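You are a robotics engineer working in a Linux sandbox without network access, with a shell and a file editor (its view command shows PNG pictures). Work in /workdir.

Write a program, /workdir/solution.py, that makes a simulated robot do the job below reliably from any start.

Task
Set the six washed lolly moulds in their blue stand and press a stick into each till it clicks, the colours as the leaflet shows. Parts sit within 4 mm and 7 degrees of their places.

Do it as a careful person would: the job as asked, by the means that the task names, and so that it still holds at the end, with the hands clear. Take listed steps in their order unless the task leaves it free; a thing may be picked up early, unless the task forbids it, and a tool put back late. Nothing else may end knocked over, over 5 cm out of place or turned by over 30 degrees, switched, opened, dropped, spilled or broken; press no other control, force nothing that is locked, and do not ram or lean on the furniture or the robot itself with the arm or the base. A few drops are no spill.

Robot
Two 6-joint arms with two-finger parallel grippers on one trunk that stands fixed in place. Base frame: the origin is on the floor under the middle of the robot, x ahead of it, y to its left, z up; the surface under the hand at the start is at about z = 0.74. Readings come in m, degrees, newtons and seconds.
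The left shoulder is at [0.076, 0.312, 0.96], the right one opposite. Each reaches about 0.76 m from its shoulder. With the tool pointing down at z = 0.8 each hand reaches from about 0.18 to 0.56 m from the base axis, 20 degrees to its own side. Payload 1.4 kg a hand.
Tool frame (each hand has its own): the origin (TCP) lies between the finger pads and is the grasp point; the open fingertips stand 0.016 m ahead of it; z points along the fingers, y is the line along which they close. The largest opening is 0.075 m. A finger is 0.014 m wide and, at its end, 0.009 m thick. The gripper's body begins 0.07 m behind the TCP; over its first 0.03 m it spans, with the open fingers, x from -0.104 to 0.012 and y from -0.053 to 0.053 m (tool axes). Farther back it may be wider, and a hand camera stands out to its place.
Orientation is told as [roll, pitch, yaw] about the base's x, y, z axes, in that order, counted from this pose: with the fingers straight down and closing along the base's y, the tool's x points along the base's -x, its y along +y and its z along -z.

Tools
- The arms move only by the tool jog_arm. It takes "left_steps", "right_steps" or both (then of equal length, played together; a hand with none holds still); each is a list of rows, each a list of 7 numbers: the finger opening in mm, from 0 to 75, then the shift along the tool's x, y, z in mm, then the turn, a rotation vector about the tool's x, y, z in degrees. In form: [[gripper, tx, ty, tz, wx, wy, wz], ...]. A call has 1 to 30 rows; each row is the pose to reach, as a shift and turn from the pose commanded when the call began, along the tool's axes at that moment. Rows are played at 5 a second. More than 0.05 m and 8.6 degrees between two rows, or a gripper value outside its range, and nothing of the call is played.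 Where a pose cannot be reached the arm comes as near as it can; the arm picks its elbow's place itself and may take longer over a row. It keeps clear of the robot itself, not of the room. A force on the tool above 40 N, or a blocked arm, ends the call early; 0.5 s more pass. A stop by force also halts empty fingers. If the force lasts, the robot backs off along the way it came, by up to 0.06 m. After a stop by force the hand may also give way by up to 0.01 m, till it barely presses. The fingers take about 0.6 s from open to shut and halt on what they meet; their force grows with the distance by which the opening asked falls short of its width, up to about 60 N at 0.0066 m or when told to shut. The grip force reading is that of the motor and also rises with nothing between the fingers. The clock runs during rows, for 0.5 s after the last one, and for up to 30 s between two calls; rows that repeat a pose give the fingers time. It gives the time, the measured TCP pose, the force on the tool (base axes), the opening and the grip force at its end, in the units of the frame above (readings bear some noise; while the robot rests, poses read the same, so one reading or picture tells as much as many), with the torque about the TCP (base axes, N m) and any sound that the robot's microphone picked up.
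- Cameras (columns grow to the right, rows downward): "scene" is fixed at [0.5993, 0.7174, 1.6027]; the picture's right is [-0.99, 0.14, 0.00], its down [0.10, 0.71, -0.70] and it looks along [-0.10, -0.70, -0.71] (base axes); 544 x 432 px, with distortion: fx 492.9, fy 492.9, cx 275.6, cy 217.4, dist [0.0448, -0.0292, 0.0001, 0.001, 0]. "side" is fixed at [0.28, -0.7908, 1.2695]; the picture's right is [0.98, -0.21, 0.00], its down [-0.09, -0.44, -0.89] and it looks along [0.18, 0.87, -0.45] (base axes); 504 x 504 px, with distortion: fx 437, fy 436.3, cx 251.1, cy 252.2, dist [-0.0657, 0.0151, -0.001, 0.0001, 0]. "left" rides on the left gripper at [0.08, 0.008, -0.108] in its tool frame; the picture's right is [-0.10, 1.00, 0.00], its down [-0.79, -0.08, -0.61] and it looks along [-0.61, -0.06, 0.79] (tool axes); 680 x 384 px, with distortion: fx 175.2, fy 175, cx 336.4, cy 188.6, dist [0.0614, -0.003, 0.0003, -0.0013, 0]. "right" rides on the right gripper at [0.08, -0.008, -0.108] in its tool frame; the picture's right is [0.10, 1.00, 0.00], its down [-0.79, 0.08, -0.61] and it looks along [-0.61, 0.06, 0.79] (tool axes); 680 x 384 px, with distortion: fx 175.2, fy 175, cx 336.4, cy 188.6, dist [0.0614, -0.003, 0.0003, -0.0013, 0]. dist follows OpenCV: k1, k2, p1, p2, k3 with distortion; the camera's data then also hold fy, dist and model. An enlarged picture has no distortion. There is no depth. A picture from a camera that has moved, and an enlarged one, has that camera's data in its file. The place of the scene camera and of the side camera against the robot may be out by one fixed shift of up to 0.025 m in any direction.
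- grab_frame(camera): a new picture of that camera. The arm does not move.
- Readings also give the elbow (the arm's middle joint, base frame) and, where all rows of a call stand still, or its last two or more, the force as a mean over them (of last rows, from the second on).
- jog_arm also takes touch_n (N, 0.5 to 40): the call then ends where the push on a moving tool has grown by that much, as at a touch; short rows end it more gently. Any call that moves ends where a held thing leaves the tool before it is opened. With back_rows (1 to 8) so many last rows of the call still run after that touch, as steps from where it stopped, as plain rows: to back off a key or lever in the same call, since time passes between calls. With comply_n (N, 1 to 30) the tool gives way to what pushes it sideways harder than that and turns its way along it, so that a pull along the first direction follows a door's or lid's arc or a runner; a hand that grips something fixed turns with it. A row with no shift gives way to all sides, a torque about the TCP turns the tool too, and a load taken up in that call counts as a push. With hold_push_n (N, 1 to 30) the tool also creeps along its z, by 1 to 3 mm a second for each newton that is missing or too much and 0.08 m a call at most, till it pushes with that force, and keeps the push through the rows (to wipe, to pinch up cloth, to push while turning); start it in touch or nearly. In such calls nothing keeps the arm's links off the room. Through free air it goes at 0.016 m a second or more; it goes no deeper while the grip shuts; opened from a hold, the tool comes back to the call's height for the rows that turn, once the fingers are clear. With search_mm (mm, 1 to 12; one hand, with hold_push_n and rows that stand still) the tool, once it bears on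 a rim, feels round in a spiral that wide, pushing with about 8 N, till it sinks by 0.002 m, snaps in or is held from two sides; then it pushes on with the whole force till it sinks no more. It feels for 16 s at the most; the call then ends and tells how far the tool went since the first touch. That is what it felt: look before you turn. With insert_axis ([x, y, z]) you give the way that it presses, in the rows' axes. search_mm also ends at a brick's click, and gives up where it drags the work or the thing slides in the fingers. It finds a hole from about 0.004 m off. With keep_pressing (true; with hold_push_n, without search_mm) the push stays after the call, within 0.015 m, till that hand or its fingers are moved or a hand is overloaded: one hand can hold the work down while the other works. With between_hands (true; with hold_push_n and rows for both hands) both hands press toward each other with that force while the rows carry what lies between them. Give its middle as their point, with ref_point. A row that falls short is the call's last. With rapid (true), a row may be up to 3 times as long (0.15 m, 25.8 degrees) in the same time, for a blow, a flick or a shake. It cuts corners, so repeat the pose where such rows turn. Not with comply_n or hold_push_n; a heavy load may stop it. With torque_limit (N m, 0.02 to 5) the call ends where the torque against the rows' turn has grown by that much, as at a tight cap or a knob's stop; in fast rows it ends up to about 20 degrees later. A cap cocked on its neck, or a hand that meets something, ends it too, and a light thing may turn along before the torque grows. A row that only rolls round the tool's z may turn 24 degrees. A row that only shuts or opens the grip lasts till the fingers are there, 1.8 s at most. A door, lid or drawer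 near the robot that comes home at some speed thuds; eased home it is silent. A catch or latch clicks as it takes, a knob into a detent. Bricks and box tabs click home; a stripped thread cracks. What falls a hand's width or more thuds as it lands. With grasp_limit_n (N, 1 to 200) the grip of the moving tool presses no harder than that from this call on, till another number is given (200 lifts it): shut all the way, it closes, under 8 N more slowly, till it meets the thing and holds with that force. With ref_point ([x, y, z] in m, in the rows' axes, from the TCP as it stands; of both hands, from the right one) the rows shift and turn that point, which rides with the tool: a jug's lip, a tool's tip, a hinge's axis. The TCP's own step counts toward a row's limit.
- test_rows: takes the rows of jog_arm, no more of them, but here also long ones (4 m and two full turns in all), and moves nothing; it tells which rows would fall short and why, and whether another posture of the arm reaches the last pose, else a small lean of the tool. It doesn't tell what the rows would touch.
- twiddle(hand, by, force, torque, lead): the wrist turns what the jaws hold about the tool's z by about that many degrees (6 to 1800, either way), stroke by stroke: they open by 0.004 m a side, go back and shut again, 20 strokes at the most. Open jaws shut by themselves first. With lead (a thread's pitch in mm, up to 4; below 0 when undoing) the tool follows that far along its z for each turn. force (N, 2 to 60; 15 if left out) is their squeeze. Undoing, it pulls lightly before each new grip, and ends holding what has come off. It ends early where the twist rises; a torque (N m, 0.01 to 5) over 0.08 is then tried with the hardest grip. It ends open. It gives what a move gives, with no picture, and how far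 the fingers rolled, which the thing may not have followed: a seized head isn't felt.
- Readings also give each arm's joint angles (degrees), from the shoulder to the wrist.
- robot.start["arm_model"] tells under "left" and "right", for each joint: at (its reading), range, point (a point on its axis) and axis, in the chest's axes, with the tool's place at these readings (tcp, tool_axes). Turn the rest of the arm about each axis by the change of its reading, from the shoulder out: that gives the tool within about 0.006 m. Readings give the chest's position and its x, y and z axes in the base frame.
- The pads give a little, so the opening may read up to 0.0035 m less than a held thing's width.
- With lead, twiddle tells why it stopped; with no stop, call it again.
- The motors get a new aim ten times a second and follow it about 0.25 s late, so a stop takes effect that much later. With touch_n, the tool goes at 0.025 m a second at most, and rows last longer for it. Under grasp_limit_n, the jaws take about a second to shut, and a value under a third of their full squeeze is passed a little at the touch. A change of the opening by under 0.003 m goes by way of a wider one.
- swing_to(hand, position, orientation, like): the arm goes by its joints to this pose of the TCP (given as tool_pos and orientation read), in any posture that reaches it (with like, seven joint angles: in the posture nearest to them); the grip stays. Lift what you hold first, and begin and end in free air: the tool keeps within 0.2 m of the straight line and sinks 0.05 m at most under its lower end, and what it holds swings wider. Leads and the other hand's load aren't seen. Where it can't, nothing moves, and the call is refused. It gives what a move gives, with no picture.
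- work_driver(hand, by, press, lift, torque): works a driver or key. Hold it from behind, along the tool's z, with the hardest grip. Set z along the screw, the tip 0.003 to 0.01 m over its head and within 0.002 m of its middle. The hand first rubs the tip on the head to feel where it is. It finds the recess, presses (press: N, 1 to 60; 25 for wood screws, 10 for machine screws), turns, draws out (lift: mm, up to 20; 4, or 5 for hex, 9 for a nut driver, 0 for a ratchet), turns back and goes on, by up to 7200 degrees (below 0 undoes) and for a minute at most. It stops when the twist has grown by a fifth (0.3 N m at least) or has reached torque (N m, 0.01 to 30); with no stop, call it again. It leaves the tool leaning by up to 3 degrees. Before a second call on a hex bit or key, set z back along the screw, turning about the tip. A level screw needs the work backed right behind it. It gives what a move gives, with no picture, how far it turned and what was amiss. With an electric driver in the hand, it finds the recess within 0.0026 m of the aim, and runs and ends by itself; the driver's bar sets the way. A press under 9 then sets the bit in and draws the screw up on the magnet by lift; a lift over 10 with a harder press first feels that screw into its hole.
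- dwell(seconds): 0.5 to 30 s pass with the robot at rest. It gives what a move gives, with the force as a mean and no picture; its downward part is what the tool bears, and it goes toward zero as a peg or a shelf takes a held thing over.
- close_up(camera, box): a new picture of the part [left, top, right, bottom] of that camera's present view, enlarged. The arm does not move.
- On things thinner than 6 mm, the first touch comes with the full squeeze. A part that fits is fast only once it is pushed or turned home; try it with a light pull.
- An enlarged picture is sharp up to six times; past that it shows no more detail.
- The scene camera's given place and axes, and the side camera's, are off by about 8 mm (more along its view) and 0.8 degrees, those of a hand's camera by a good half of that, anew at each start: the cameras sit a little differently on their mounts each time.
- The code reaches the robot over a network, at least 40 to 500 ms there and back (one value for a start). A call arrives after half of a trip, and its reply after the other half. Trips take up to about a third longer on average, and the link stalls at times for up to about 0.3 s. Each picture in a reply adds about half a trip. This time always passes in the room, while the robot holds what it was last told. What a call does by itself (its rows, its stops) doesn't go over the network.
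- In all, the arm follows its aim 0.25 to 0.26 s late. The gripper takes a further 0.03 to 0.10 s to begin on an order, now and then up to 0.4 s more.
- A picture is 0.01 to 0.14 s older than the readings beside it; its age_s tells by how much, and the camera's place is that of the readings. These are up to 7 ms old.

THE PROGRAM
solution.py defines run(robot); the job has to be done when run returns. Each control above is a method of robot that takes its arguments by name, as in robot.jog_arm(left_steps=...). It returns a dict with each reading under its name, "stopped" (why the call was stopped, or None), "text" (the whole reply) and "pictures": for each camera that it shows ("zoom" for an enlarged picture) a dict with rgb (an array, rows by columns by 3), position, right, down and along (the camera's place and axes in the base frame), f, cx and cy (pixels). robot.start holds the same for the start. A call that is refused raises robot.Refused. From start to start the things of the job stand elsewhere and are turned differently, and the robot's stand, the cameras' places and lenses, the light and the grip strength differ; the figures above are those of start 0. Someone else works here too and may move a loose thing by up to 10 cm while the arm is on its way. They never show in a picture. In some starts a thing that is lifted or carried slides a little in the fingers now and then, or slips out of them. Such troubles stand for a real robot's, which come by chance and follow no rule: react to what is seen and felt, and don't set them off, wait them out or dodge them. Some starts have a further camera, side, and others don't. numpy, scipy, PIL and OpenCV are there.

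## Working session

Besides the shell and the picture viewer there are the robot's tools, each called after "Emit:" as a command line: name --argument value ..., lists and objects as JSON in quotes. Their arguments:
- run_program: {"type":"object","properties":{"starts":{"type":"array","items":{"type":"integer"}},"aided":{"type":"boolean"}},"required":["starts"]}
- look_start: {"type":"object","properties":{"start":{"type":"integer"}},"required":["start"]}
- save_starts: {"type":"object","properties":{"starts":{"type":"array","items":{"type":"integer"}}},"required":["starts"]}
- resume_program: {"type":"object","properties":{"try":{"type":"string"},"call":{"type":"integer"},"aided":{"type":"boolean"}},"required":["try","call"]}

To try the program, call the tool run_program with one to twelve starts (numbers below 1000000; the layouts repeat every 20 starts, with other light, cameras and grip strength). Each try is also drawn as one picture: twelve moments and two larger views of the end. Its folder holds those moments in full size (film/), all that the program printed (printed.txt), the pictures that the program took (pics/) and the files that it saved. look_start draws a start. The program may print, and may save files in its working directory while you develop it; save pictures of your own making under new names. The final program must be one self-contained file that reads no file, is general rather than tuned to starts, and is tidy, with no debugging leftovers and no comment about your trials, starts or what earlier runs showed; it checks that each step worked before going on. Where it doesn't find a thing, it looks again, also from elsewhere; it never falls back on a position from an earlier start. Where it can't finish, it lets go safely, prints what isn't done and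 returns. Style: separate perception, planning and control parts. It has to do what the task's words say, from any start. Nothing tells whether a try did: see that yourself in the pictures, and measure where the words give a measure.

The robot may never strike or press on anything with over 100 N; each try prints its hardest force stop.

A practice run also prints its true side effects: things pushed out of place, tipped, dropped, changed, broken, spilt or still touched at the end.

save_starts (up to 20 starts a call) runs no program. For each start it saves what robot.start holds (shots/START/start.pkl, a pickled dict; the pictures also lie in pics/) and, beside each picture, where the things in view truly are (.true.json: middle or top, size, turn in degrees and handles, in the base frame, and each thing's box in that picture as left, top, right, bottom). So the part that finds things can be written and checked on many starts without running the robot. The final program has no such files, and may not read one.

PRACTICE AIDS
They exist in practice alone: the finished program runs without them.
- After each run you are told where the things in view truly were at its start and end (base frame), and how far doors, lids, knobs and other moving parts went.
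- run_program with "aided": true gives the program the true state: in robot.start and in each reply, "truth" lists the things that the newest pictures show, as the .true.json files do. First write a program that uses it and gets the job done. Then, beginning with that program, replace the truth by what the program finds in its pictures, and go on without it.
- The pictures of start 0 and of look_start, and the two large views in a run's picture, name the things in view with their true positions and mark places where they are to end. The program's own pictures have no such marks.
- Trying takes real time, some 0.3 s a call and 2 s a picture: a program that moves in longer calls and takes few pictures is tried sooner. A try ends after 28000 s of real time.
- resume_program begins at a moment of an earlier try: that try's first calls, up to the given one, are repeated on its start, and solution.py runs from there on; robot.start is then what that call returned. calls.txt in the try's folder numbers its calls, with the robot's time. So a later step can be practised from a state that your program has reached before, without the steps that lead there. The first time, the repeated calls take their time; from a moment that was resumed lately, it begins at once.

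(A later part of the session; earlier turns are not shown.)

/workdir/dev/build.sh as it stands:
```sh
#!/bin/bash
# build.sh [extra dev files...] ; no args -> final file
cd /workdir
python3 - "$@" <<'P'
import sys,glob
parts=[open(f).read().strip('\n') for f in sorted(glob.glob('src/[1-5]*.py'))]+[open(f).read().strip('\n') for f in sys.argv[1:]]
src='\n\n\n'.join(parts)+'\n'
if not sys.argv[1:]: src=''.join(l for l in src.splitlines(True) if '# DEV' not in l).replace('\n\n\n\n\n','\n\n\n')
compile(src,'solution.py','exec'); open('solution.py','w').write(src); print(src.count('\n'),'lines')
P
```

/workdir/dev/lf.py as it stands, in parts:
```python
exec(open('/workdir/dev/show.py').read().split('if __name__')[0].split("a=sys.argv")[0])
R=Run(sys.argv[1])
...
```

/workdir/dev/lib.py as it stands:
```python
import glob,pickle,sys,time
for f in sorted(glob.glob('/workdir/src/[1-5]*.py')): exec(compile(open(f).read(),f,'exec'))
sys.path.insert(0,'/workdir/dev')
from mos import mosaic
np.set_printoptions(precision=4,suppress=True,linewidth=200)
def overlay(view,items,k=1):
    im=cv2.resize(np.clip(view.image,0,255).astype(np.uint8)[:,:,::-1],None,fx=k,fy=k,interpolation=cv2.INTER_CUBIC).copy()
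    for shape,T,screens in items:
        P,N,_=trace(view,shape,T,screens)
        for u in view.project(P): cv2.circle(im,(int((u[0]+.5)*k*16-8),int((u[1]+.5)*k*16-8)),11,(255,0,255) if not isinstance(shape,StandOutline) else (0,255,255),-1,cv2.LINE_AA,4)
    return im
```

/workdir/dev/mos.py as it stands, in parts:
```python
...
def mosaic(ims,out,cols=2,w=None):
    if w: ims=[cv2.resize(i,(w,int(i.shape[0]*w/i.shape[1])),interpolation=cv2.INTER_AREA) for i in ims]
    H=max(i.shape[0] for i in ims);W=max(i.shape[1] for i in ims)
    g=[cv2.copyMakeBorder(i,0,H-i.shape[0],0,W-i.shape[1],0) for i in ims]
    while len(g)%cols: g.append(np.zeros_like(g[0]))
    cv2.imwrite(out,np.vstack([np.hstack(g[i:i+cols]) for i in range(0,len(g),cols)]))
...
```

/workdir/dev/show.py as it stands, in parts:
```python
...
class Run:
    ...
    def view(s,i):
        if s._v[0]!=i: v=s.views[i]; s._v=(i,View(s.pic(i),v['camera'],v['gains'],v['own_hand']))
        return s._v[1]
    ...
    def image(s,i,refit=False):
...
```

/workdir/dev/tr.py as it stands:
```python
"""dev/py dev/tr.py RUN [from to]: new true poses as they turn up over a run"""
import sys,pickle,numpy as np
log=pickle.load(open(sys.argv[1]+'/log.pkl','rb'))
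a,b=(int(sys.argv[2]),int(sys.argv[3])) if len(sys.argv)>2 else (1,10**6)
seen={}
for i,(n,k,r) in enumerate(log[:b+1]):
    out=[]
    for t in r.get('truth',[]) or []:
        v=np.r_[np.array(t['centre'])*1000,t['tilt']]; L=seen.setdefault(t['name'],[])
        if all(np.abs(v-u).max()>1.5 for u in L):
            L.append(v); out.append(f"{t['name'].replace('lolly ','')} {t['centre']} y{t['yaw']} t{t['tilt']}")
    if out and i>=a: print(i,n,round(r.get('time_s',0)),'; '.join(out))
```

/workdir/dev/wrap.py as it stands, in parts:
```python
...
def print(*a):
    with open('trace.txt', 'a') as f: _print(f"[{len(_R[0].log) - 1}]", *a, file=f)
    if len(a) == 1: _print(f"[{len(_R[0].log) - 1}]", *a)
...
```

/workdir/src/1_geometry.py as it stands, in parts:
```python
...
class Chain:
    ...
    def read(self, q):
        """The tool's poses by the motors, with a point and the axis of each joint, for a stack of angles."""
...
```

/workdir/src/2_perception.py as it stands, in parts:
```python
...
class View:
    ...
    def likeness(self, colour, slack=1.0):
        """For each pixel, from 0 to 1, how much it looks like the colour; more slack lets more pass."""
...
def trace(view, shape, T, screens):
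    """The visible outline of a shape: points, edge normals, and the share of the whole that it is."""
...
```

View /workdir/view/a.png

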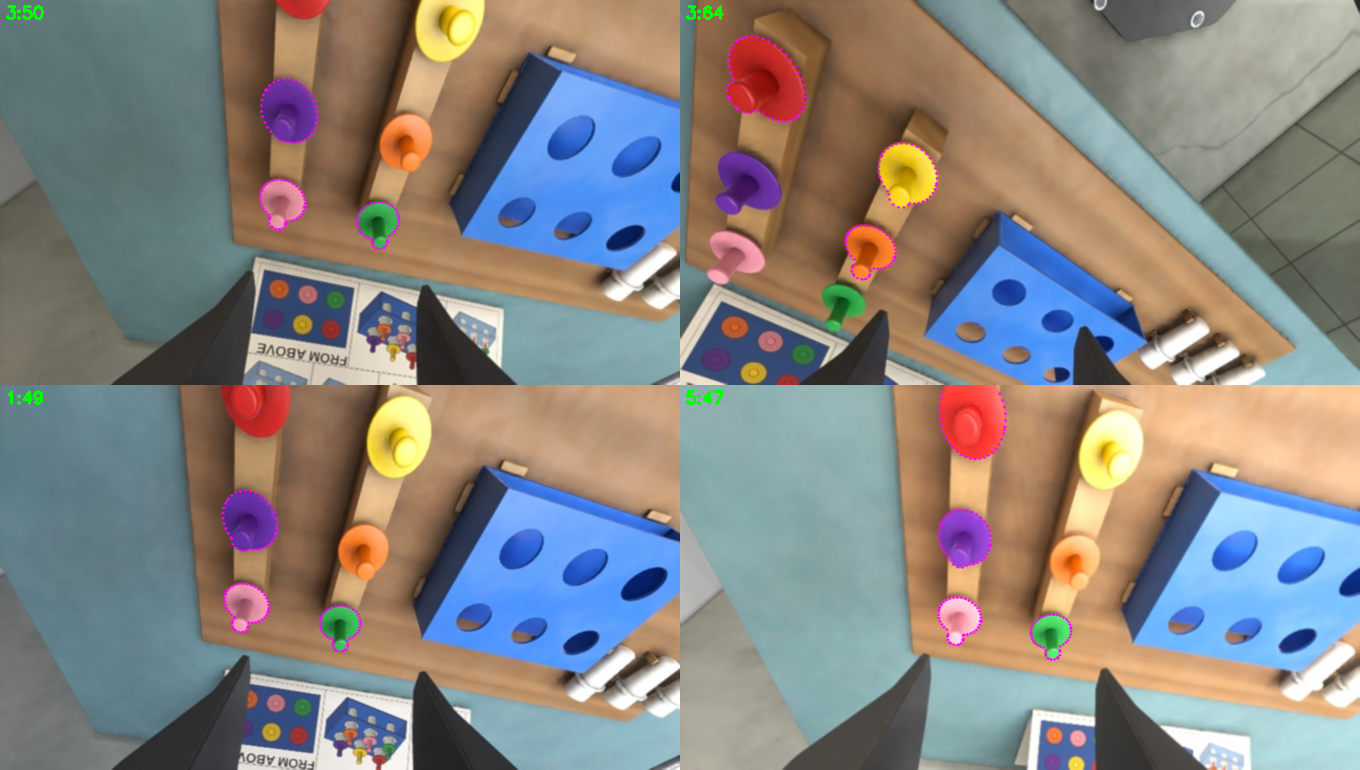

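```bash
cd /workdir && cat dev/fp.py; for a in "011_start3 50" "011_start1 49" "014_start5 47"; do for c in orange yellow; do echo "== $a $c"; dev/py dev/fp.py runs/$a $c | cut -c1-160 | head -12; done; done
```

```text
"""dev/py dev/fp.py RUN idx colour [fallen]: verbose find_parts"""
exec(open('dev/show.py').read().split("if __name__")[0])
R=Run(sys.argv[1]); i=int(sys.argv[2]); colour=sys.argv[3]; v=R.view(i)
kn,_,floor,sc=[f for f in R.views[i]['find'] if f[1]==colour][0]; kind=MOULD if kn=='mould' else STICK
screens=[Part(MOULD if n=='mould' else STICK,'white' if n=='mould' else 'x',T) if isinstance(n,str) and n in('mould','stick') else Body(shape_of(n),T) for n,T in sc]
_e,_r,_f=explain,refine,filled
def explain(view,kind,colour,pixel,poses,*a):
    print('explain',pixel,len(poses)); t=time.time(); r=_e(view,kind,colour,pixel,poses,*a); print(' ->',r and (r.pose[:3,3],r.pose[:3,2]),round(time.time()-t,1)); return r
def refine(*a,**k):
    f=_r(*a,**k)
    if 'expected' in k: print('   fit',f.pose[:3,3],f.pose[:3,2].round(2),round(f.support,2),round(f.seen,2),round(_f(a[0],a[1],a[2],f.pose,a[5]),2))
    return f
found=find_parts(v,kind,colour,floor,screens,lambda p:p[0]<.7,6 if colour=='white' else 1,len(sys.argv)>4)
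im=overlay(v,[(p.seen_shape,p.pose,screens) for p in found])
mosaic([im,cv2.cvtColor((v.likeness(colour)*255).astype(np.uint8),cv2.COLOR_GRAY2BGR)],'view/a.png',2)
== 011_start3 50 orange
explain [395 145] 46
   fit [ 0.4627 -0.1979  0.7912] [0.01 0.   1.  ] 0.95 1.0 1.0
 -> (array([ 0.4627, -0.1979,  0.7912]), array([0.0053, 0.003 , 1.    ])) 0.6
== 011_start3 50 yellow
explain [448  15] 46
   fit [ 0.3814 -0.196   0.7907] [0. 0. 1.] 1.0 0.59 0.94
   fit [ 0.3924 -0.1853  0.7558] [-0.77 -0.36  0.53] 0.41 0.76 0.62
   fit [ 0.3835 -0.2046  0.7573] [-0.04  0.94  0.33] 0.43 0.58 0.69
   fit [ 0.3763 -0.1961  0.7577] [ 0.6   0.73 -0.34] 0.44 0.45 1.0
 -> (array([ 0.3814, -0.196 ,  0.7907]), array([0.0005, 0.0006, 1.    ])) 0.8
== 011_start1 49 orange
explain [355 165] 46
   fit [ 0.4852 -0.2217  0.8097] [0. 0. 1.] 0.97 1.0 1.0
 -> (array([ 0.4852, -0.2217,  0.8097]), array([0.0029, 0.0042, 1.    ])) 0.6
== 011_start1 49 yellow
explain [393  50] 46
   fit [ 0.4038 -0.2201  0.8103] [ 0. -0.  1.] 1.0 1.0 0.96
   fit [ 0.4215 -0.2213  0.7784] [-0.86  0.37 -0.36] 0.33 1.0 0.75
   fit [ 0.422  -0.2172  0.7719] [-0.92  0.21  0.32] 0.29 1.0 0.94
   fit [ 0.4225 -0.2175  0.7724] [-0.87  0.33 -0.37] 0.35 1.0 0.88
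 -> (array([ 0.4038, -0.2201,  0.8103]), array([ 0.0029, -0.0005,  1.    ])) 0.9
== 014_start5 47 orange
explain [388 179] 46
 -> None 0.5
== 014_start5 47 yellow
explain [426  64] 46
 -> None 0.6
```

```bash
cd /workdir && cat > dev/hs.py <<'E'
exec(open('/workdir/dev/show.py').read().split('if __name__')[0])
ims=[]
for run,i in (('011_start3',50),('011_start1',49),('014_start5',47)):
    R=Run('runs/'+run); v=R.view(i); print(R.views[i]['gains'])
    for col in ('orange','yellow'):
        ims.append((np.dstack([v.likeness(col),v.likeness(col,1.3),v.likeness(col,1.8)*.5])[:,:,::-1]*255).astype(np.uint8))
    for name,pts in dict(a=[(395,135),(410,158),(430,20),(460,20),(400,90),(350,120)],b=[(355,160),(366,180),(385,50),(405,62),(380,120),(310,120)],c=[(385,170),(400,192),(420,60),(440,75),(412,125),(340,120)]).items():
        if 'abc'.index(name)==('011_start3','011_start1','014_start5').index(run):
            for x,y in pts: print(run,(x,y),v.image[y,x].round(),round(float(v.hue[y,x])),v.saturation[y,x].round(2),v.value[y,x].round(2))
mosaic(ims,'view/a.png',2,w=560)
E
dev/py dev/hs.py
```

```text
[0.9625 0.9925 1.0488]
011_start3 (395, 135) [215. 104.  35.] 23 0.82 0.81
011_start3 (410, 158) [255. 159.  93.] 24 0.6 0.96
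011_start3 (430, 20) [229. 200. 118.] 47 0.44 0.86
011_start3 (460, 20) [255. 255. 159.] 65 0.34 0.99
011_start3 (400, 90) [113.  75.  42.] 28 0.59 0.43
011_start3 (350, 120) [122.  90.  64.] 26 0.42 0.46
[0.9912 1.0001 1.0088]
011_start1 (355, 160) [205.  97.  25.] 24 0.87 0.79
011_start1 (366, 180) [254. 172. 104.] 27 0.58 0.99
011_start1 (385, 50) [197. 167.  55.] 48 0.72 0.77
011_start1 (405, 62) [255. 255. 163.] 62 0.35 1.0
011_start1 (380, 120) [235. 192. 142.] 32 0.38 0.91
011_start1 (310, 120) [134. 100.  75.] 26 0.43 0.52
[1.0171 0.9724 1.0117]
014_start5 (385, 170) [253. 140.  52.] 24 0.79 1.01
014_start5 (400, 192) [253. 206. 136.] 31 0.46 1.01
014_start5 (420, 60) [247. 211.  55.] 46 0.78 0.99
014_start5 (440, 75) [255. 255. 229.] 36 0.11 1.02
014_start5 (412, 125) [255. 234. 171.] 38 0.33 1.02
014_start5 (340, 120) [184. 138. 100.] 23 0.46 0.74
```

View /workdir/view/a.png

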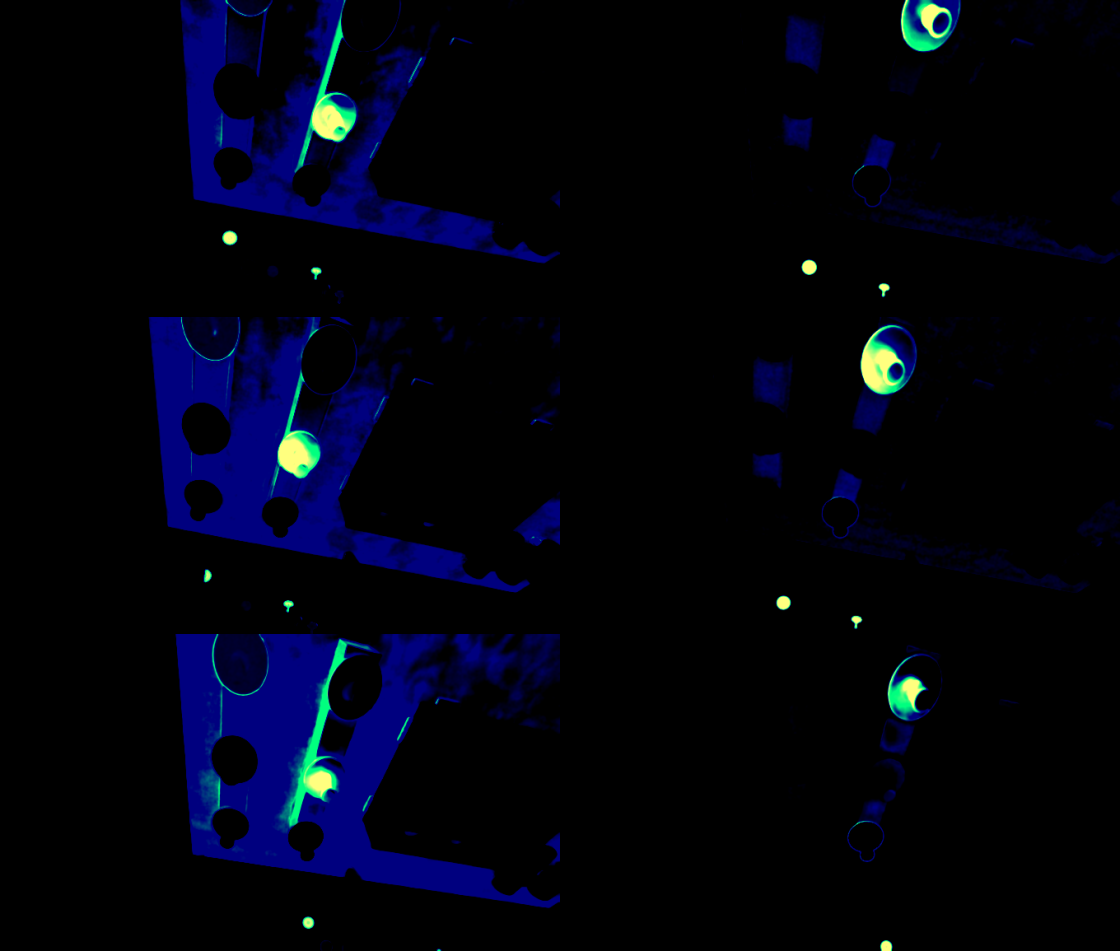

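```bash
cd /workdir && cat > dev/low.py <<'E'
import sys,re,numpy as np
from collections import defaultdict
st=defaultdict(list)
for run in sys.argv[1:]:
    out=[]
    for l in open(run+'/trace.txt'):
        m=re.match(r'\[(\d+)\] (check|sight|held|home|mould|stand) ([a-z ]*?) ?([\d.]+) ([\d.]+) \[(.*)\]',l)
        if not m: continue
        su,se=float(m[4]),float(m[5]); d=np.array(m[6].split(),float)
        if m[2]!='check' or se>.7:
            st[m[2],m[3].split()[-1] if m[3] else ''].append((su,np.linalg.norm(d[:3])))
            if su<.72: out.append(f"{m[1]}:{m[2]} {m[3]} {su}/{se}")
    if out: print(run[5:],'; '.join(out))
for k,v in sorted(st.items()): v=np.array(v); print(k,len(v),np.percentile(v[:,0],[1,5,50]).round(2),'d',np.percentile(v[:,1],[50,95,100]).round(1))
E
python3 dev/low.py runs/010_* runs/014_* runs/016_start{103,108,110} | cut -c1-900
```

```text
010_start0 349:check white mould 0.52/0.74; 349:check white mould 0.67/0.73
010_start14 52:sight white mould 0.27/1.0; 364:check white mould 0.61/0.79
010_start2 287:sight yellow stick 0.33/1.0; 403:check white mould 0.54/0.74
014_start12 52:sight white mould 0.29/1.0; 395:check white mould 0.69/0.73; 416:check white mould 0.57/0.71
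014_start19 345:held red stick 0.28/0.82; 348:held red stick 0.41/0.82; 466:check white mould 0.6/0.78
014_start5 99:sight white mould 0.38/0.86; 105:check white mould 0.35/1.0; 314:check orange stick 0.46/1.0; 314:check yellow stick 0.58/1.0; 348:check orange stick 0.62/1.0; 365:check yellow stick 0.55/1.0; 376:check yellow stick 0.31/0.88; 386:check yellow stick 0.18/1.0; 535:check white mould 0.62/0.72; 535:check white mould 0.69/0.73; 547:sight purple stick 0.68/0.82; 559:check purple stick 0.71/0.76; 562:check white mould 0.64/0.72
014_start7 452:check white mould 0.68/0.76
016_start108 101:sight white mould 0.29/0.94; 420:check white mould 0.63/0.73
016_start110 366:check white mould 0.56/0.74
('check', 'mould') 212 [0.54 0.68 1.  ] d [ 1.6  4.2 15.2]
('check', 'stick') 280 [0.53 0.83 0.98] d [ 1.8  4.5 13.7]
('held', 'mould') 61 [0.84 0.87 0.93] d [1.4 2.6 3.5]
('held', 'stick') 84 [0.39 0.87 0.94] d [ 1.3  3.  17.9]
('home', 'mould') 60 [0.85 0.9  0.94] d [2.  3.1 4. ]
('home', 'stick') 59 [0.87 0.91 0.99] d [2.5 3.5 5.1]
('mould', '') 82 [0.83 0.84 0.9 ] d [2.  4.4 5.6]
('sight', 'mould') 136 [0.29 0.86 0.99] d [ 1.8  4.2 16.7]
('sight', 'stick') 76 [0.59 0.82 0.98] d [2.1 5.8 6.9]
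('stand', '') 61 [0.81 0.84 0.88] d [1.1 2.3 2.7]
```

```bash
cd /workdir && dev/py dev/fake.py 2>&1 | tail -4 | cut -c1-200; dev/build.sh dev/wrap.py
```

```text
pink stick 4 right p=[ 0.563 -0.311  0.835] az=20 tilt=25 roll=0 t 2.6
   put p=[ 0.447 -0.011  0.869] az=30 tilt=25 roll=0 0.1
green stick 3 right p=[ 0.563 -0.211  0.835] az=20 tilt=25 roll=0 t 4.2
   put p=[0.447 0.057 0.869] az=30 tilt=25 roll=0 0.1
1952 lines
```

Emit:
run_program --starts '[112,113,114,115,116,117,118,119,105,108]' --aided true

```text
start 112: the program ran to its end; ended at 728 s after 362 calls; force stops 0; side effects: none; picture: runs/017_start112/film.png
truly, at the start (base frame, m): lolly mould middle [0.583, 0.325, 0.771], turned -90.0 degrees; lolly mould middle [0.583, 0.25, 0.771], turned -90.0 degrees; lolly mould middle [0.583, 0.175, 0.771], turned -90.0 degrees; lolly mould middle [0.413, 0.325, 0.771], turned -90.0 degrees; lolly mould middle [0.413, 0.25, 0.771], turned -90.0 degrees; lolly mould middle [0.413, 0.175, 0.771], turned -90.0 degrees; lolly stick middle [0.405, -0.31, 0.802], turned -90.0 degrees; lolly stick middle [0.405, -0.21, 0.802], turned -90.0 degrees; lolly stick middle [0.485, -0.31, 0.802], turned -90.0 degrees; lolly stick middle [0.565, -0.21, 0.802], turned -90.0 degrees; lolly stick middle [0.565, -0.31, 0.802], turned -90.0 degrees; lolly stick middle [0.485, -0.21, 0.802], turned -90.0 degrees; mould stand middle [0.485, -0.01, 0.783], turned -90.0 degrees; wooden draining board middle [0.505, -0.01, 0.771], turned -90.0 degrees
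truly, at the end (base frame, m): lolly mould middle [0.448, 0.056, 0.803], turned 140.0 degrees; lolly mould middle [0.449, -0.077, 0.803], turned 133.0 degrees; lolly mould middle [0.521, -0.01, 0.803], turned 69.0 degrees; lolly mould middle [0.448, -0.009, 0.803], turned 122.0 degrees; lolly mould middle [0.52, 0.055, 0.803], turned -136.0 degrees; lolly mould middle [0.519, -0.078, 0.803], turned 134.0 degrees; lolly stick middle [0.52, 0.055, 0.838], turned -63.0 degrees; lolly stick middle [0.521, -0.01, 0.838], turned -170.0 degrees; lolly stick middle [0.519, -0.078, 0.838], turned -76.0 degrees; lolly stick middle [0.448, 0.056, 0.838], turned -55.0 degrees; lolly stick middle [0.448, -0.009, 0.838], turned -69.0 degrees; lolly stick middle [0.449, -0.077, 0.838], turned -42.0 degrees
[113] back left mould: the left arm was stopped: stopped in row 3 (left hand): the held thing left the tool; the commanded pose is now the measured one
[362] All six moulds stand with their sticks clicked in.

start 113: the program ran to its end; ended at 675 s after 377 calls; force stops 0; side effects: none; picture: runs/017_start113/film.png
truly, at the start (base frame, m): lolly mould middle [0.583, 0.325, 0.771], turned -90.0 degrees; lolly mould middle [0.583, 0.25, 0.771], turned -90.0 degrees; lolly mould middle [0.583, 0.175, 0.771], turned -90.0 degrees; lolly mould middle [0.413, 0.325, 0.771], turned -90.0 degrees; lolly mould middle [0.413, 0.25, 0.771], turned -90.0 degrees; lolly mould middle [0.413, 0.175, 0.771], turned -90.0 degrees; lolly stick middle [0.405, -0.31, 0.802], turned -90.0 degrees; lolly stick middle [0.405, -0.21, 0.802], turned -90.0 degrees; lolly stick middle [0.485, -0.31, 0.802], turned -90.0 degrees; lolly stick middle [0.565, -0.21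, 0.802], turned -90.0 degrees; lolly stick middle [0.565, -0.31, 0.802], turned -90.0 degrees; lolly stick middle [0.485, -0.21, 0.802], turned -90.0 degrees
truly, at the end (base frame, m): lolly mould middle [0.449, 0.058, 0.803], turned 149.0 degrees; lolly mould middle [0.451, -0.077, 0.803], turned 131.0 degrees; lolly mould middle [0.521, -0.009, 0.803], turned 146.0 degrees; lolly mould middle [0.45, -0.009, 0.803], turned 135.0 degrees; lolly mould middle [0.52, 0.059, 0.803], turned -136.0 degrees; lolly mould middle [0.522, -0.078, 0.803], turned 137.0 degrees; lolly stick middle [0.52, 0.059, 0.838], turned -36.0 degrees; lolly stick middle [0.521, -0.009, 0.838], turned -46.0 degrees; lolly stick middle [0.522, -0.078, 0.838], turned -61.0 degrees; lolly stick middle [0.449, 0.058, 0.838], turned -56.0 degrees; lolly stick middle [0.45, -0.009, 0.838], turned -57.0 degrees; lolly stick middle [0.451, -0.077, 0.838], turned -72.0 degrees
[377] All six moulds stand with their sticks clicked in.

start 114: the program ran to its end; ended at 645 s after 377 calls; force stops 0; side effects: none; picture: runs/017_start114/film.png
truly, at the start (base frame, m): lolly mould middle [0.583, 0.325, 0.771], turned -90.0 degrees; lolly mould middle [0.583, 0.25, 0.771], turned -90.0 degrees; lolly mould middle [0.583, 0.175, 0.771], turned -90.0 degrees; lolly mould middle [0.413, 0.325, 0.771], turned -90.0 degrees; lolly mould middle [0.413, 0.25, 0.771], turned -90.0 degrees; lolly mould middle [0.413, 0.175, 0.771], turned -90.0 degrees; lolly stick middle [0.405, -0.31, 0.802], turned -90.0 degrees; lolly stick middle [0.405, -0.21, 0.802], turned -90.0 degrees; lolly stick middle [0.485, -0.31, 0.802], turned -90.0 degrees; lolly stick middle [0.565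, -0.21, 0.802], turned -90.0 degrees; lolly stick middle [0.565, -0.31, 0.802], turned -90.0 degrees; lolly stick middle [0.485, -0.21, 0.802], turned -90.0 degrees
truly, at the end (base frame, m): lolly mould middle [0.448, 0.058, 0.803], turned 142.0 degrees; lolly mould middle [0.448, -0.078, 0.803], turned -144.0 degrees; lolly mould middle [0.52, -0.01, 0.803], turned 135.0 degrees; lolly mould middle [0.448, -0.009, 0.803], turned 125.0 degrees; lolly mould middle [0.522, 0.057, 0.803], turned -151.0 degrees; lolly mould middle [0.522, -0.075, 0.803], turned 136.0 degrees; lolly stick middle [0.522, 0.057, 0.838], turned -36.0 degrees; lolly stick middle [0.52, -0.01, 0.838], turned -100.0 degrees; lolly stick middle [0.522, -0.075, 0.838], turned -73.0 degrees; lolly stick middle [0.448, 0.058, 0.838], turned -59.0 degrees; lolly stick middle [0.448, -0.009, 0.838], turned -70.0 degrees; lolly stick middle [0.448, -0.078, 0.838], turned -48.0 degrees
[377] All six moulds stand with their sticks clicked in.

start 115: the program ran to its end; ended at 623 s after 365 calls; force stops 0; side effects: none; picture: runs/017_start115/film.png
truly, at the start (base frame, m): lolly mould middle [0.583, 0.325, 0.771], turned -90.0 degrees; lolly mould middle [0.583, 0.25, 0.771], turned -90.0 degrees; lolly mould middle [0.583, 0.175, 0.771], turned -90.0 degrees; lolly mould middle [0.413, 0.325, 0.771], turned -90.0 degrees; lolly mould middle [0.413, 0.25, 0.771], turned -90.0 degrees; lolly mould middle [0.413, 0.175, 0.771], turned -90.0 degrees; lolly stick middle [0.405, -0.31, 0.802], turned -90.0 degrees; lolly stick middle [0.405, -0.21, 0.802], turned -90.0 degrees; lolly stick middle [0.485, -0.31, 0.802], turned -90.0 degrees; lolly stick middle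 [0.565, -0.21, 0.802], turned -90.0 degrees; lolly stick middle [0.565, -0.31, 0.802], turned -90.0 degrees; lolly stick middle [0.485, -0.21, 0.802], turned -90.0 degrees; mould stand middle [0.485, -0.01, 0.783], turned -90.0 degrees; wooden draining board middle [0.505, -0.01, 0.771], turned -90.0 degrees
truly, at the end (base frame, m): lolly mould middle [0.449, 0.059, 0.803], turned 127.0 degrees; lolly mould middle [0.451, -0.077, 0.803], turned -164.0 degrees; lolly mould middle [0.522, -0.008, 0.803], turned 121.0 degrees; lolly mould middle [0.45, -0.008, 0.803], turned 115.0 degrees; lolly mould middle [0.52, 0.059, 0.803], turned -136.0 degrees; lolly mould middle [0.521, -0.076, 0.803], turned 135.0 degrees; lolly stick middle [0.52, 0.059, 0.838], turned -32.0 degrees; lolly stick middle [0.522, -0.008, 0.838], turned -61.0 degrees; lolly stick middle [0.521, -0.076, 0.838], turned -55.0 degrees; lolly stick middle [0.449, 0.059, 0.838], turned -58.0 degrees; lolly stick middle [0.45, -0.008, 0.838], turned -54.0 degrees; lolly stick middle [0.451, -0.077, 0.838], turned -80.0 degrees
[365] All six moulds stand with their sticks clicked in.

start 116: the program ran to its end; ended at 715 s after 374 calls; force stops 0; side effects: none; picture: runs/017_start116/film.png
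truly, at the start (base frame, m): lolly mould middle [0.583, 0.325, 0.771], turned -90.0 degrees; lolly mould middle [0.583, 0.25, 0.771], turned -90.0 degrees; lolly mould middle [0.583, 0.175, 0.771], turned -90.0 degrees; lolly mould middle [0.413, 0.325, 0.771], turned -90.0 degrees; lolly mould middle [0.413, 0.25, 0.771], turned -90.0 degrees; lolly mould middle [0.413, 0.175, 0.771], turned -90.0 degrees; lolly stick middle [0.405, -0.31, 0.802], turned -90.0 degrees; lolly stick middle [0.405, -0.21, 0.802], turned -90.0 degrees; lolly stick middle [0.485, -0.31, 0.802], turned -90.0 degrees; lolly stick middle [0.565, -0.21, 0.802], turned -90.0 degrees; lolly stick middle [0.565, -0.31, 0.802], turned -90.0 degrees; lolly stick middle [0.485, -0.21, 0.802], turned -90.0 degrees
truly, at the end (base frame, m): lolly mould middle [0.448, 0.058, 0.803], turned 139.0 degrees; lolly mould middle [0.448, -0.077, 0.803], turned 154.0 degrees; lolly mould middle [0.52, -0.009, 0.803], turned -130.0 degrees; lolly mould middle [0.447, -0.011, 0.803], turned 152.0 degrees; lolly mould middle [0.519, 0.056, 0.803], turned 93.0 degrees; lolly mould middle [0.519, -0.078, 0.803], turned 131.0 degrees; lolly stick middle [0.519, 0.056, 0.838], turned -73.0 degrees; lolly stick middle [0.52, -0.009, 0.838], turned -50.0 degrees; lolly stick middle [0.519, -0.078, 0.838], turned -76.0 degrees; lolly stick middle [0.448, 0.058, 0.838], turned -55.0 degrees; lolly stick middle [0.447, -0.011, 0.838], turned -68.0 degrees; lolly stick middle [0.448, -0.077, 0.838], turned -66.0 degrees
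[374] All six moulds stand with their sticks clicked in.

start 117: the program ran to its end; ended at 673 s after 368 calls; force stops 1, the hardest at 40 N; side effects: none; picture: runs/017_start117/film.png
truly, at the start (base frame, m): lolly mould middle [0.583, 0.325, 0.771], turned -90.0 degrees; lolly mould middle [0.583, 0.25, 0.771], turned -90.0 degrees; lolly mould middle [0.583, 0.175, 0.771], turned -90.0 degrees; lolly mould middle [0.413, 0.325, 0.771], turned -90.0 degrees; lolly mould middle [0.413, 0.25, 0.771], turned -90.0 degrees; lolly mould middle [0.413, 0.175, 0.771], turned -90.0 degrees; lolly stick middle [0.405, -0.31, 0.802], turned -90.0 degrees; lolly stick middle [0.405, -0.21, 0.802], turned -90.0 degrees; lolly stick middle [0.485, -0.31, 0.802], turned -90.0 degrees; lolly stick middle [0.565, -0.21, 0.802], turned -90.0 degrees; lolly stick middle [0.565, -0.31, 0.802], turned -90.0 degrees; lolly stick middle [0.485, -0.21, 0.802], turned -90.0 degrees; mould stand middle [0.485, -0.01, 0.783], turned -90.0 degrees; wooden draining board middle [0.505, -0.01, 0.771], turned -90.0 degrees
truly, at the end (base frame, m): lolly mould middle [0.448, 0.055, 0.803], turned -135.0 degrees; lolly mould middle [0.451, -0.076, 0.803], turned 135.0 degrees; lolly mould middle [0.522, -0.011, 0.803], turned 134.0 degrees; lolly mould middle [0.449, -0.011, 0.803], turned 124.0 degrees; lolly mould middle [0.522, 0.056, 0.803], turned -135.0 degrees; lolly mould middle [0.521, -0.078, 0.803], turned 133.0 degrees; lolly stick middle [0.522, 0.056, 0.838], turned -29.0 degrees; lolly stick middle [0.522, -0.011, 0.838], turned -98.0 degrees; lolly stick middle [0.521, -0.078, 0.838], turned -76.0 degrees; lolly stick middle [0.448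, 0.055, 0.838], turned -66.0 degrees; lolly stick middle [0.449, -0.011, 0.838], turned -71.0 degrees; lolly stick middle [0.451, -0.076, 0.838], turned -47.0 degrees
[368] All six moulds stand with their sticks clicked in.

start 118: the program ran to its end; ended at 793 s after 365 calls; force stops 0; side effects: none; picture: runs/017_start118/film.png
truly, at the start (base frame, m): lolly mould middle [0.583, 0.325, 0.771], turned -90.0 degrees; lolly mould middle [0.583, 0.25, 0.771], turned -90.0 degrees; lolly mould middle [0.583, 0.175, 0.771], turned -90.0 degrees; lolly mould middle [0.413, 0.325, 0.771], turned -90.0 degrees; lolly mould middle [0.413, 0.25, 0.771], turned -90.0 degrees; lolly mould middle [0.413, 0.175, 0.771], turned -90.0 degrees; lolly stick middle [0.405, -0.31, 0.802], turned -90.0 degrees; lolly stick middle [0.405, -0.21, 0.802], turned -90.0 degrees; lolly stick middle [0.485, -0.31, 0.802], turned -90.0 degrees; lolly stick middle [0.565, -0.21, 0.802], turned -90.0 degrees; lolly stick middle [0.565, -0.31, 0.802], turned -90.0 degrees; lolly stick middle [0.485, -0.21, 0.802], turned -90.0 degrees
truly, at the end (base frame, m): lolly mould middle [0.451, 0.056, 0.803], turned 132.0 degrees; lolly mould middle [0.45, -0.075, 0.803], turned 129.0 degrees; lolly mould middle [0.522, -0.009, 0.803], turned 145.0 degrees; lolly mould middle [0.449, -0.01, 0.803], turned 139.0 degrees; lolly mould middle [0.52, 0.056, 0.803], turned 136.0 degrees; lolly mould middle [0.522, -0.078, 0.803], turned 142.0 degrees; lolly stick middle [0.52, 0.056, 0.838], turned -63.0 degrees; lolly stick middle [0.522, -0.009, 0.838], turned -52.0 degrees; lolly stick middle [0.522, -0.078, 0.838], turned -81.0 degrees; lolly stick middle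 [0.451, 0.056, 0.838], turned -68.0 degrees; lolly stick middle [0.449, -0.01, 0.838], turned -89.0 degrees; lolly stick middle [0.45, -0.075, 0.838], turned -66.0 degrees
[327] front middle stick: the pink stick has slid in the fingers
[365] All six moulds stand with their sticks clicked in.

start 119: the program ran to its end; ended at 721 s after 395 calls; force stops 0; side effects: none; picture: runs/017_start119/film.png
truly, at the start (base frame, m): lolly mould middle [0.583, 0.325, 0.771], turned -90.0 degrees; lolly mould middle [0.583, 0.25, 0.771], turned -90.0 degrees; lolly mould middle [0.583, 0.175, 0.771], turned -90.0 degrees; lolly mould middle [0.413, 0.325, 0.771], turned -90.0 degrees; lolly mould middle [0.413, 0.25, 0.771], turned -90.0 degrees; lolly mould middle [0.413, 0.175, 0.771], turned -90.0 degrees; lolly stick middle [0.405, -0.31, 0.802], turned -90.0 degrees; lolly stick middle [0.405, -0.21, 0.802], turned -90.0 degrees; lolly stick middle [0.485, -0.31, 0.802], turned -90.0 degrees; lolly stick middle [0.565, -0.21, 0.802], turned -90.0 degrees; lolly stick middle [0.565, -0.31, 0.802], turned -90.0 degrees; lolly stick middle [0.485, -0.21, 0.802], turned -90.0 degrees
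truly, at the end (base frame, m): lolly mould middle [0.448, 0.058, 0.803], turned 151.0 degrees; lolly mould middle [0.448, -0.076, 0.803], turned 124.0 degrees; lolly mould middle [0.522, -0.009, 0.803], turned 141.0 degrees; lolly mould middle [0.449, -0.01, 0.803], turned 124.0 degrees; lolly mould middle [0.522, 0.057, 0.803], turned 176.0 degrees; lolly mould middle [0.523, -0.076, 0.803], turned 138.0 degrees; lolly stick middle [0.522, 0.057, 0.838], turned -71.0 degrees; lolly stick middle [0.522, -0.009, 0.838], turned -57.0 degrees; lolly stick middle [0.523, -0.076, 0.838], turned -84.0 degrees; lolly stick middle [0.448, 0.058, 0.838], turned -65.0 degrees; lolly stick middle [0.449, -0.01, 0.838], turned -68.0 degrees; lolly stick middle [0.448, -0.076, 0.838], turned -44.0 degrees
[117] back left mould: the left arm was stopped: stopped in row 3 (left hand): the held thing left the tool; the commanded pose is now the measured one
[131] back left mould: the left arm was stopped: stopped in row 1 (left hand): the held thing left the tool; the commanded pose is now the measured one
[395] All six moulds stand with their sticks clicked in.

start 105: the program ran to its end; ended at 718 s after 391 calls; force stops 0; side effects: none; picture: runs/017_start105/film.png
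truly, at the start (base frame, m): lolly mould middle [0.583, 0.325, 0.771], turned -90.0 degrees; lolly mould middle [0.583, 0.25, 0.771], turned -90.0 degrees; lolly mould middle [0.583, 0.175, 0.771], turned -90.0 degrees; lolly mould middle [0.413, 0.325, 0.771], turned -90.0 degrees; lolly mould middle [0.413, 0.25, 0.771], turned -90.0 degrees; lolly mould middle [0.413, 0.175, 0.771], turned -90.0 degrees; lolly stick middle [0.405, -0.31, 0.802], turned -90.0 degrees; lolly stick middle [0.405, -0.21, 0.802], turned -90.0 degrees; lolly stick middle [0.485, -0.31, 0.802], turned -90.0 degrees; lolly stick middle [0.565, -0.21, 0.802], turned -90.0 degrees; lolly stick middle [0.565, -0.31, 0.802], turned -90.0 degrees; lolly stick middle [0.485, -0.21, 0.802], turned -90.0 degrees
truly, at the end (base frame, m): lolly mould middle [0.448, 0.058, 0.803], turned 140.0 degrees; lolly mould middle [0.447, -0.075, 0.803], turned 135.0 degrees; lolly mould middle [0.522, -0.008, 0.803], turned 132.0 degrees; lolly mould middle [0.448, -0.009, 0.803], turned 122.0 degrees; lolly mould middle [0.519, 0.057, 0.803], turned 135.0 degrees; lolly mould middle [0.52, -0.078, 0.803], turned 130.0 degrees; lolly stick middle [0.519, 0.057, 0.838], turned -31.0 degrees; lolly stick middle [0.522, -0.008, 0.838], turned -99.0 degrees; lolly stick middle [0.52, -0.078, 0.838], turned -76.0 degrees; lolly stick middle [0.448, 0.058, 0.838], turned -63.0 degrees; lolly stick middle [0.448, -0.009, 0.838], turned -72.0 degrees; lolly stick middle [0.447, -0.075, 0.838], turned -48.0 degrees
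[391] All six moulds stand with their sticks clicked in.

start 108: the program ran to its end; ended at 721 s after 399 calls; force stops 1, the hardest at 40 N; side effects: none; picture: runs/017_start108/film.png
truly, at the start (base frame, m): lolly mould middle [0.583, 0.325, 0.771], turned -90.0 degrees; lolly mould middle [0.583, 0.25, 0.771], turned -90.0 degrees; lolly mould middle [0.583, 0.175, 0.771], turned -90.0 degrees; lolly mould middle [0.413, 0.325, 0.771], turned -90.0 degrees; lolly mould middle [0.413, 0.25, 0.771], turned -90.0 degrees; lolly mould middle [0.413, 0.175, 0.771], turned -90.0 degrees; lolly stick middle [0.405, -0.31, 0.802], turned -90.0 degrees; lolly stick middle [0.405, -0.21, 0.802], turned -90.0 degrees; lolly stick middle [0.485, -0.31, 0.802], turned -90.0 degrees; lolly stick middle [0.565, -0.21, 0.802], turned -90.0 degrees; lolly stick middle [0.565, -0.31, 0.802], turned -90.0 degrees; lolly stick middle [0.485, -0.21, 0.802], turned -90.0 degrees
truly, at the end (base frame, m): lolly mould middle [0.449, 0.058, 0.803], turned 141.0 degrees; lolly mould middle [0.448, -0.078, 0.803], turned 131.0 degrees; lolly mould middle [0.523, -0.009, 0.803], turned 162.0 degrees; lolly mould middle [0.449, -0.01, 0.803], turned 136.0 degrees; lolly mould middle [0.521, 0.057, 0.803], turned -126.0 degrees; lolly mould middle [0.519, -0.079, 0.803], turned 133.0 degrees; lolly stick middle [0.521, 0.057, 0.838], turned -42.0 degrees; lolly stick middle [0.523, -0.009, 0.838], turned -88.0 degrees; lolly stick middle [0.519, -0.079, 0.838], turned -51.0 degrees; lolly stick middle [0.449, 0.058, 0.838], turned -58.0 degrees; lolly stick middle [0.449, -0.01, 0.838], turned -70.0 degrees; lolly stick middle [0.448, -0.078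, 0.838], turned -70.0 degrees
[399] All six moulds stand with their sticks clicked in.
```

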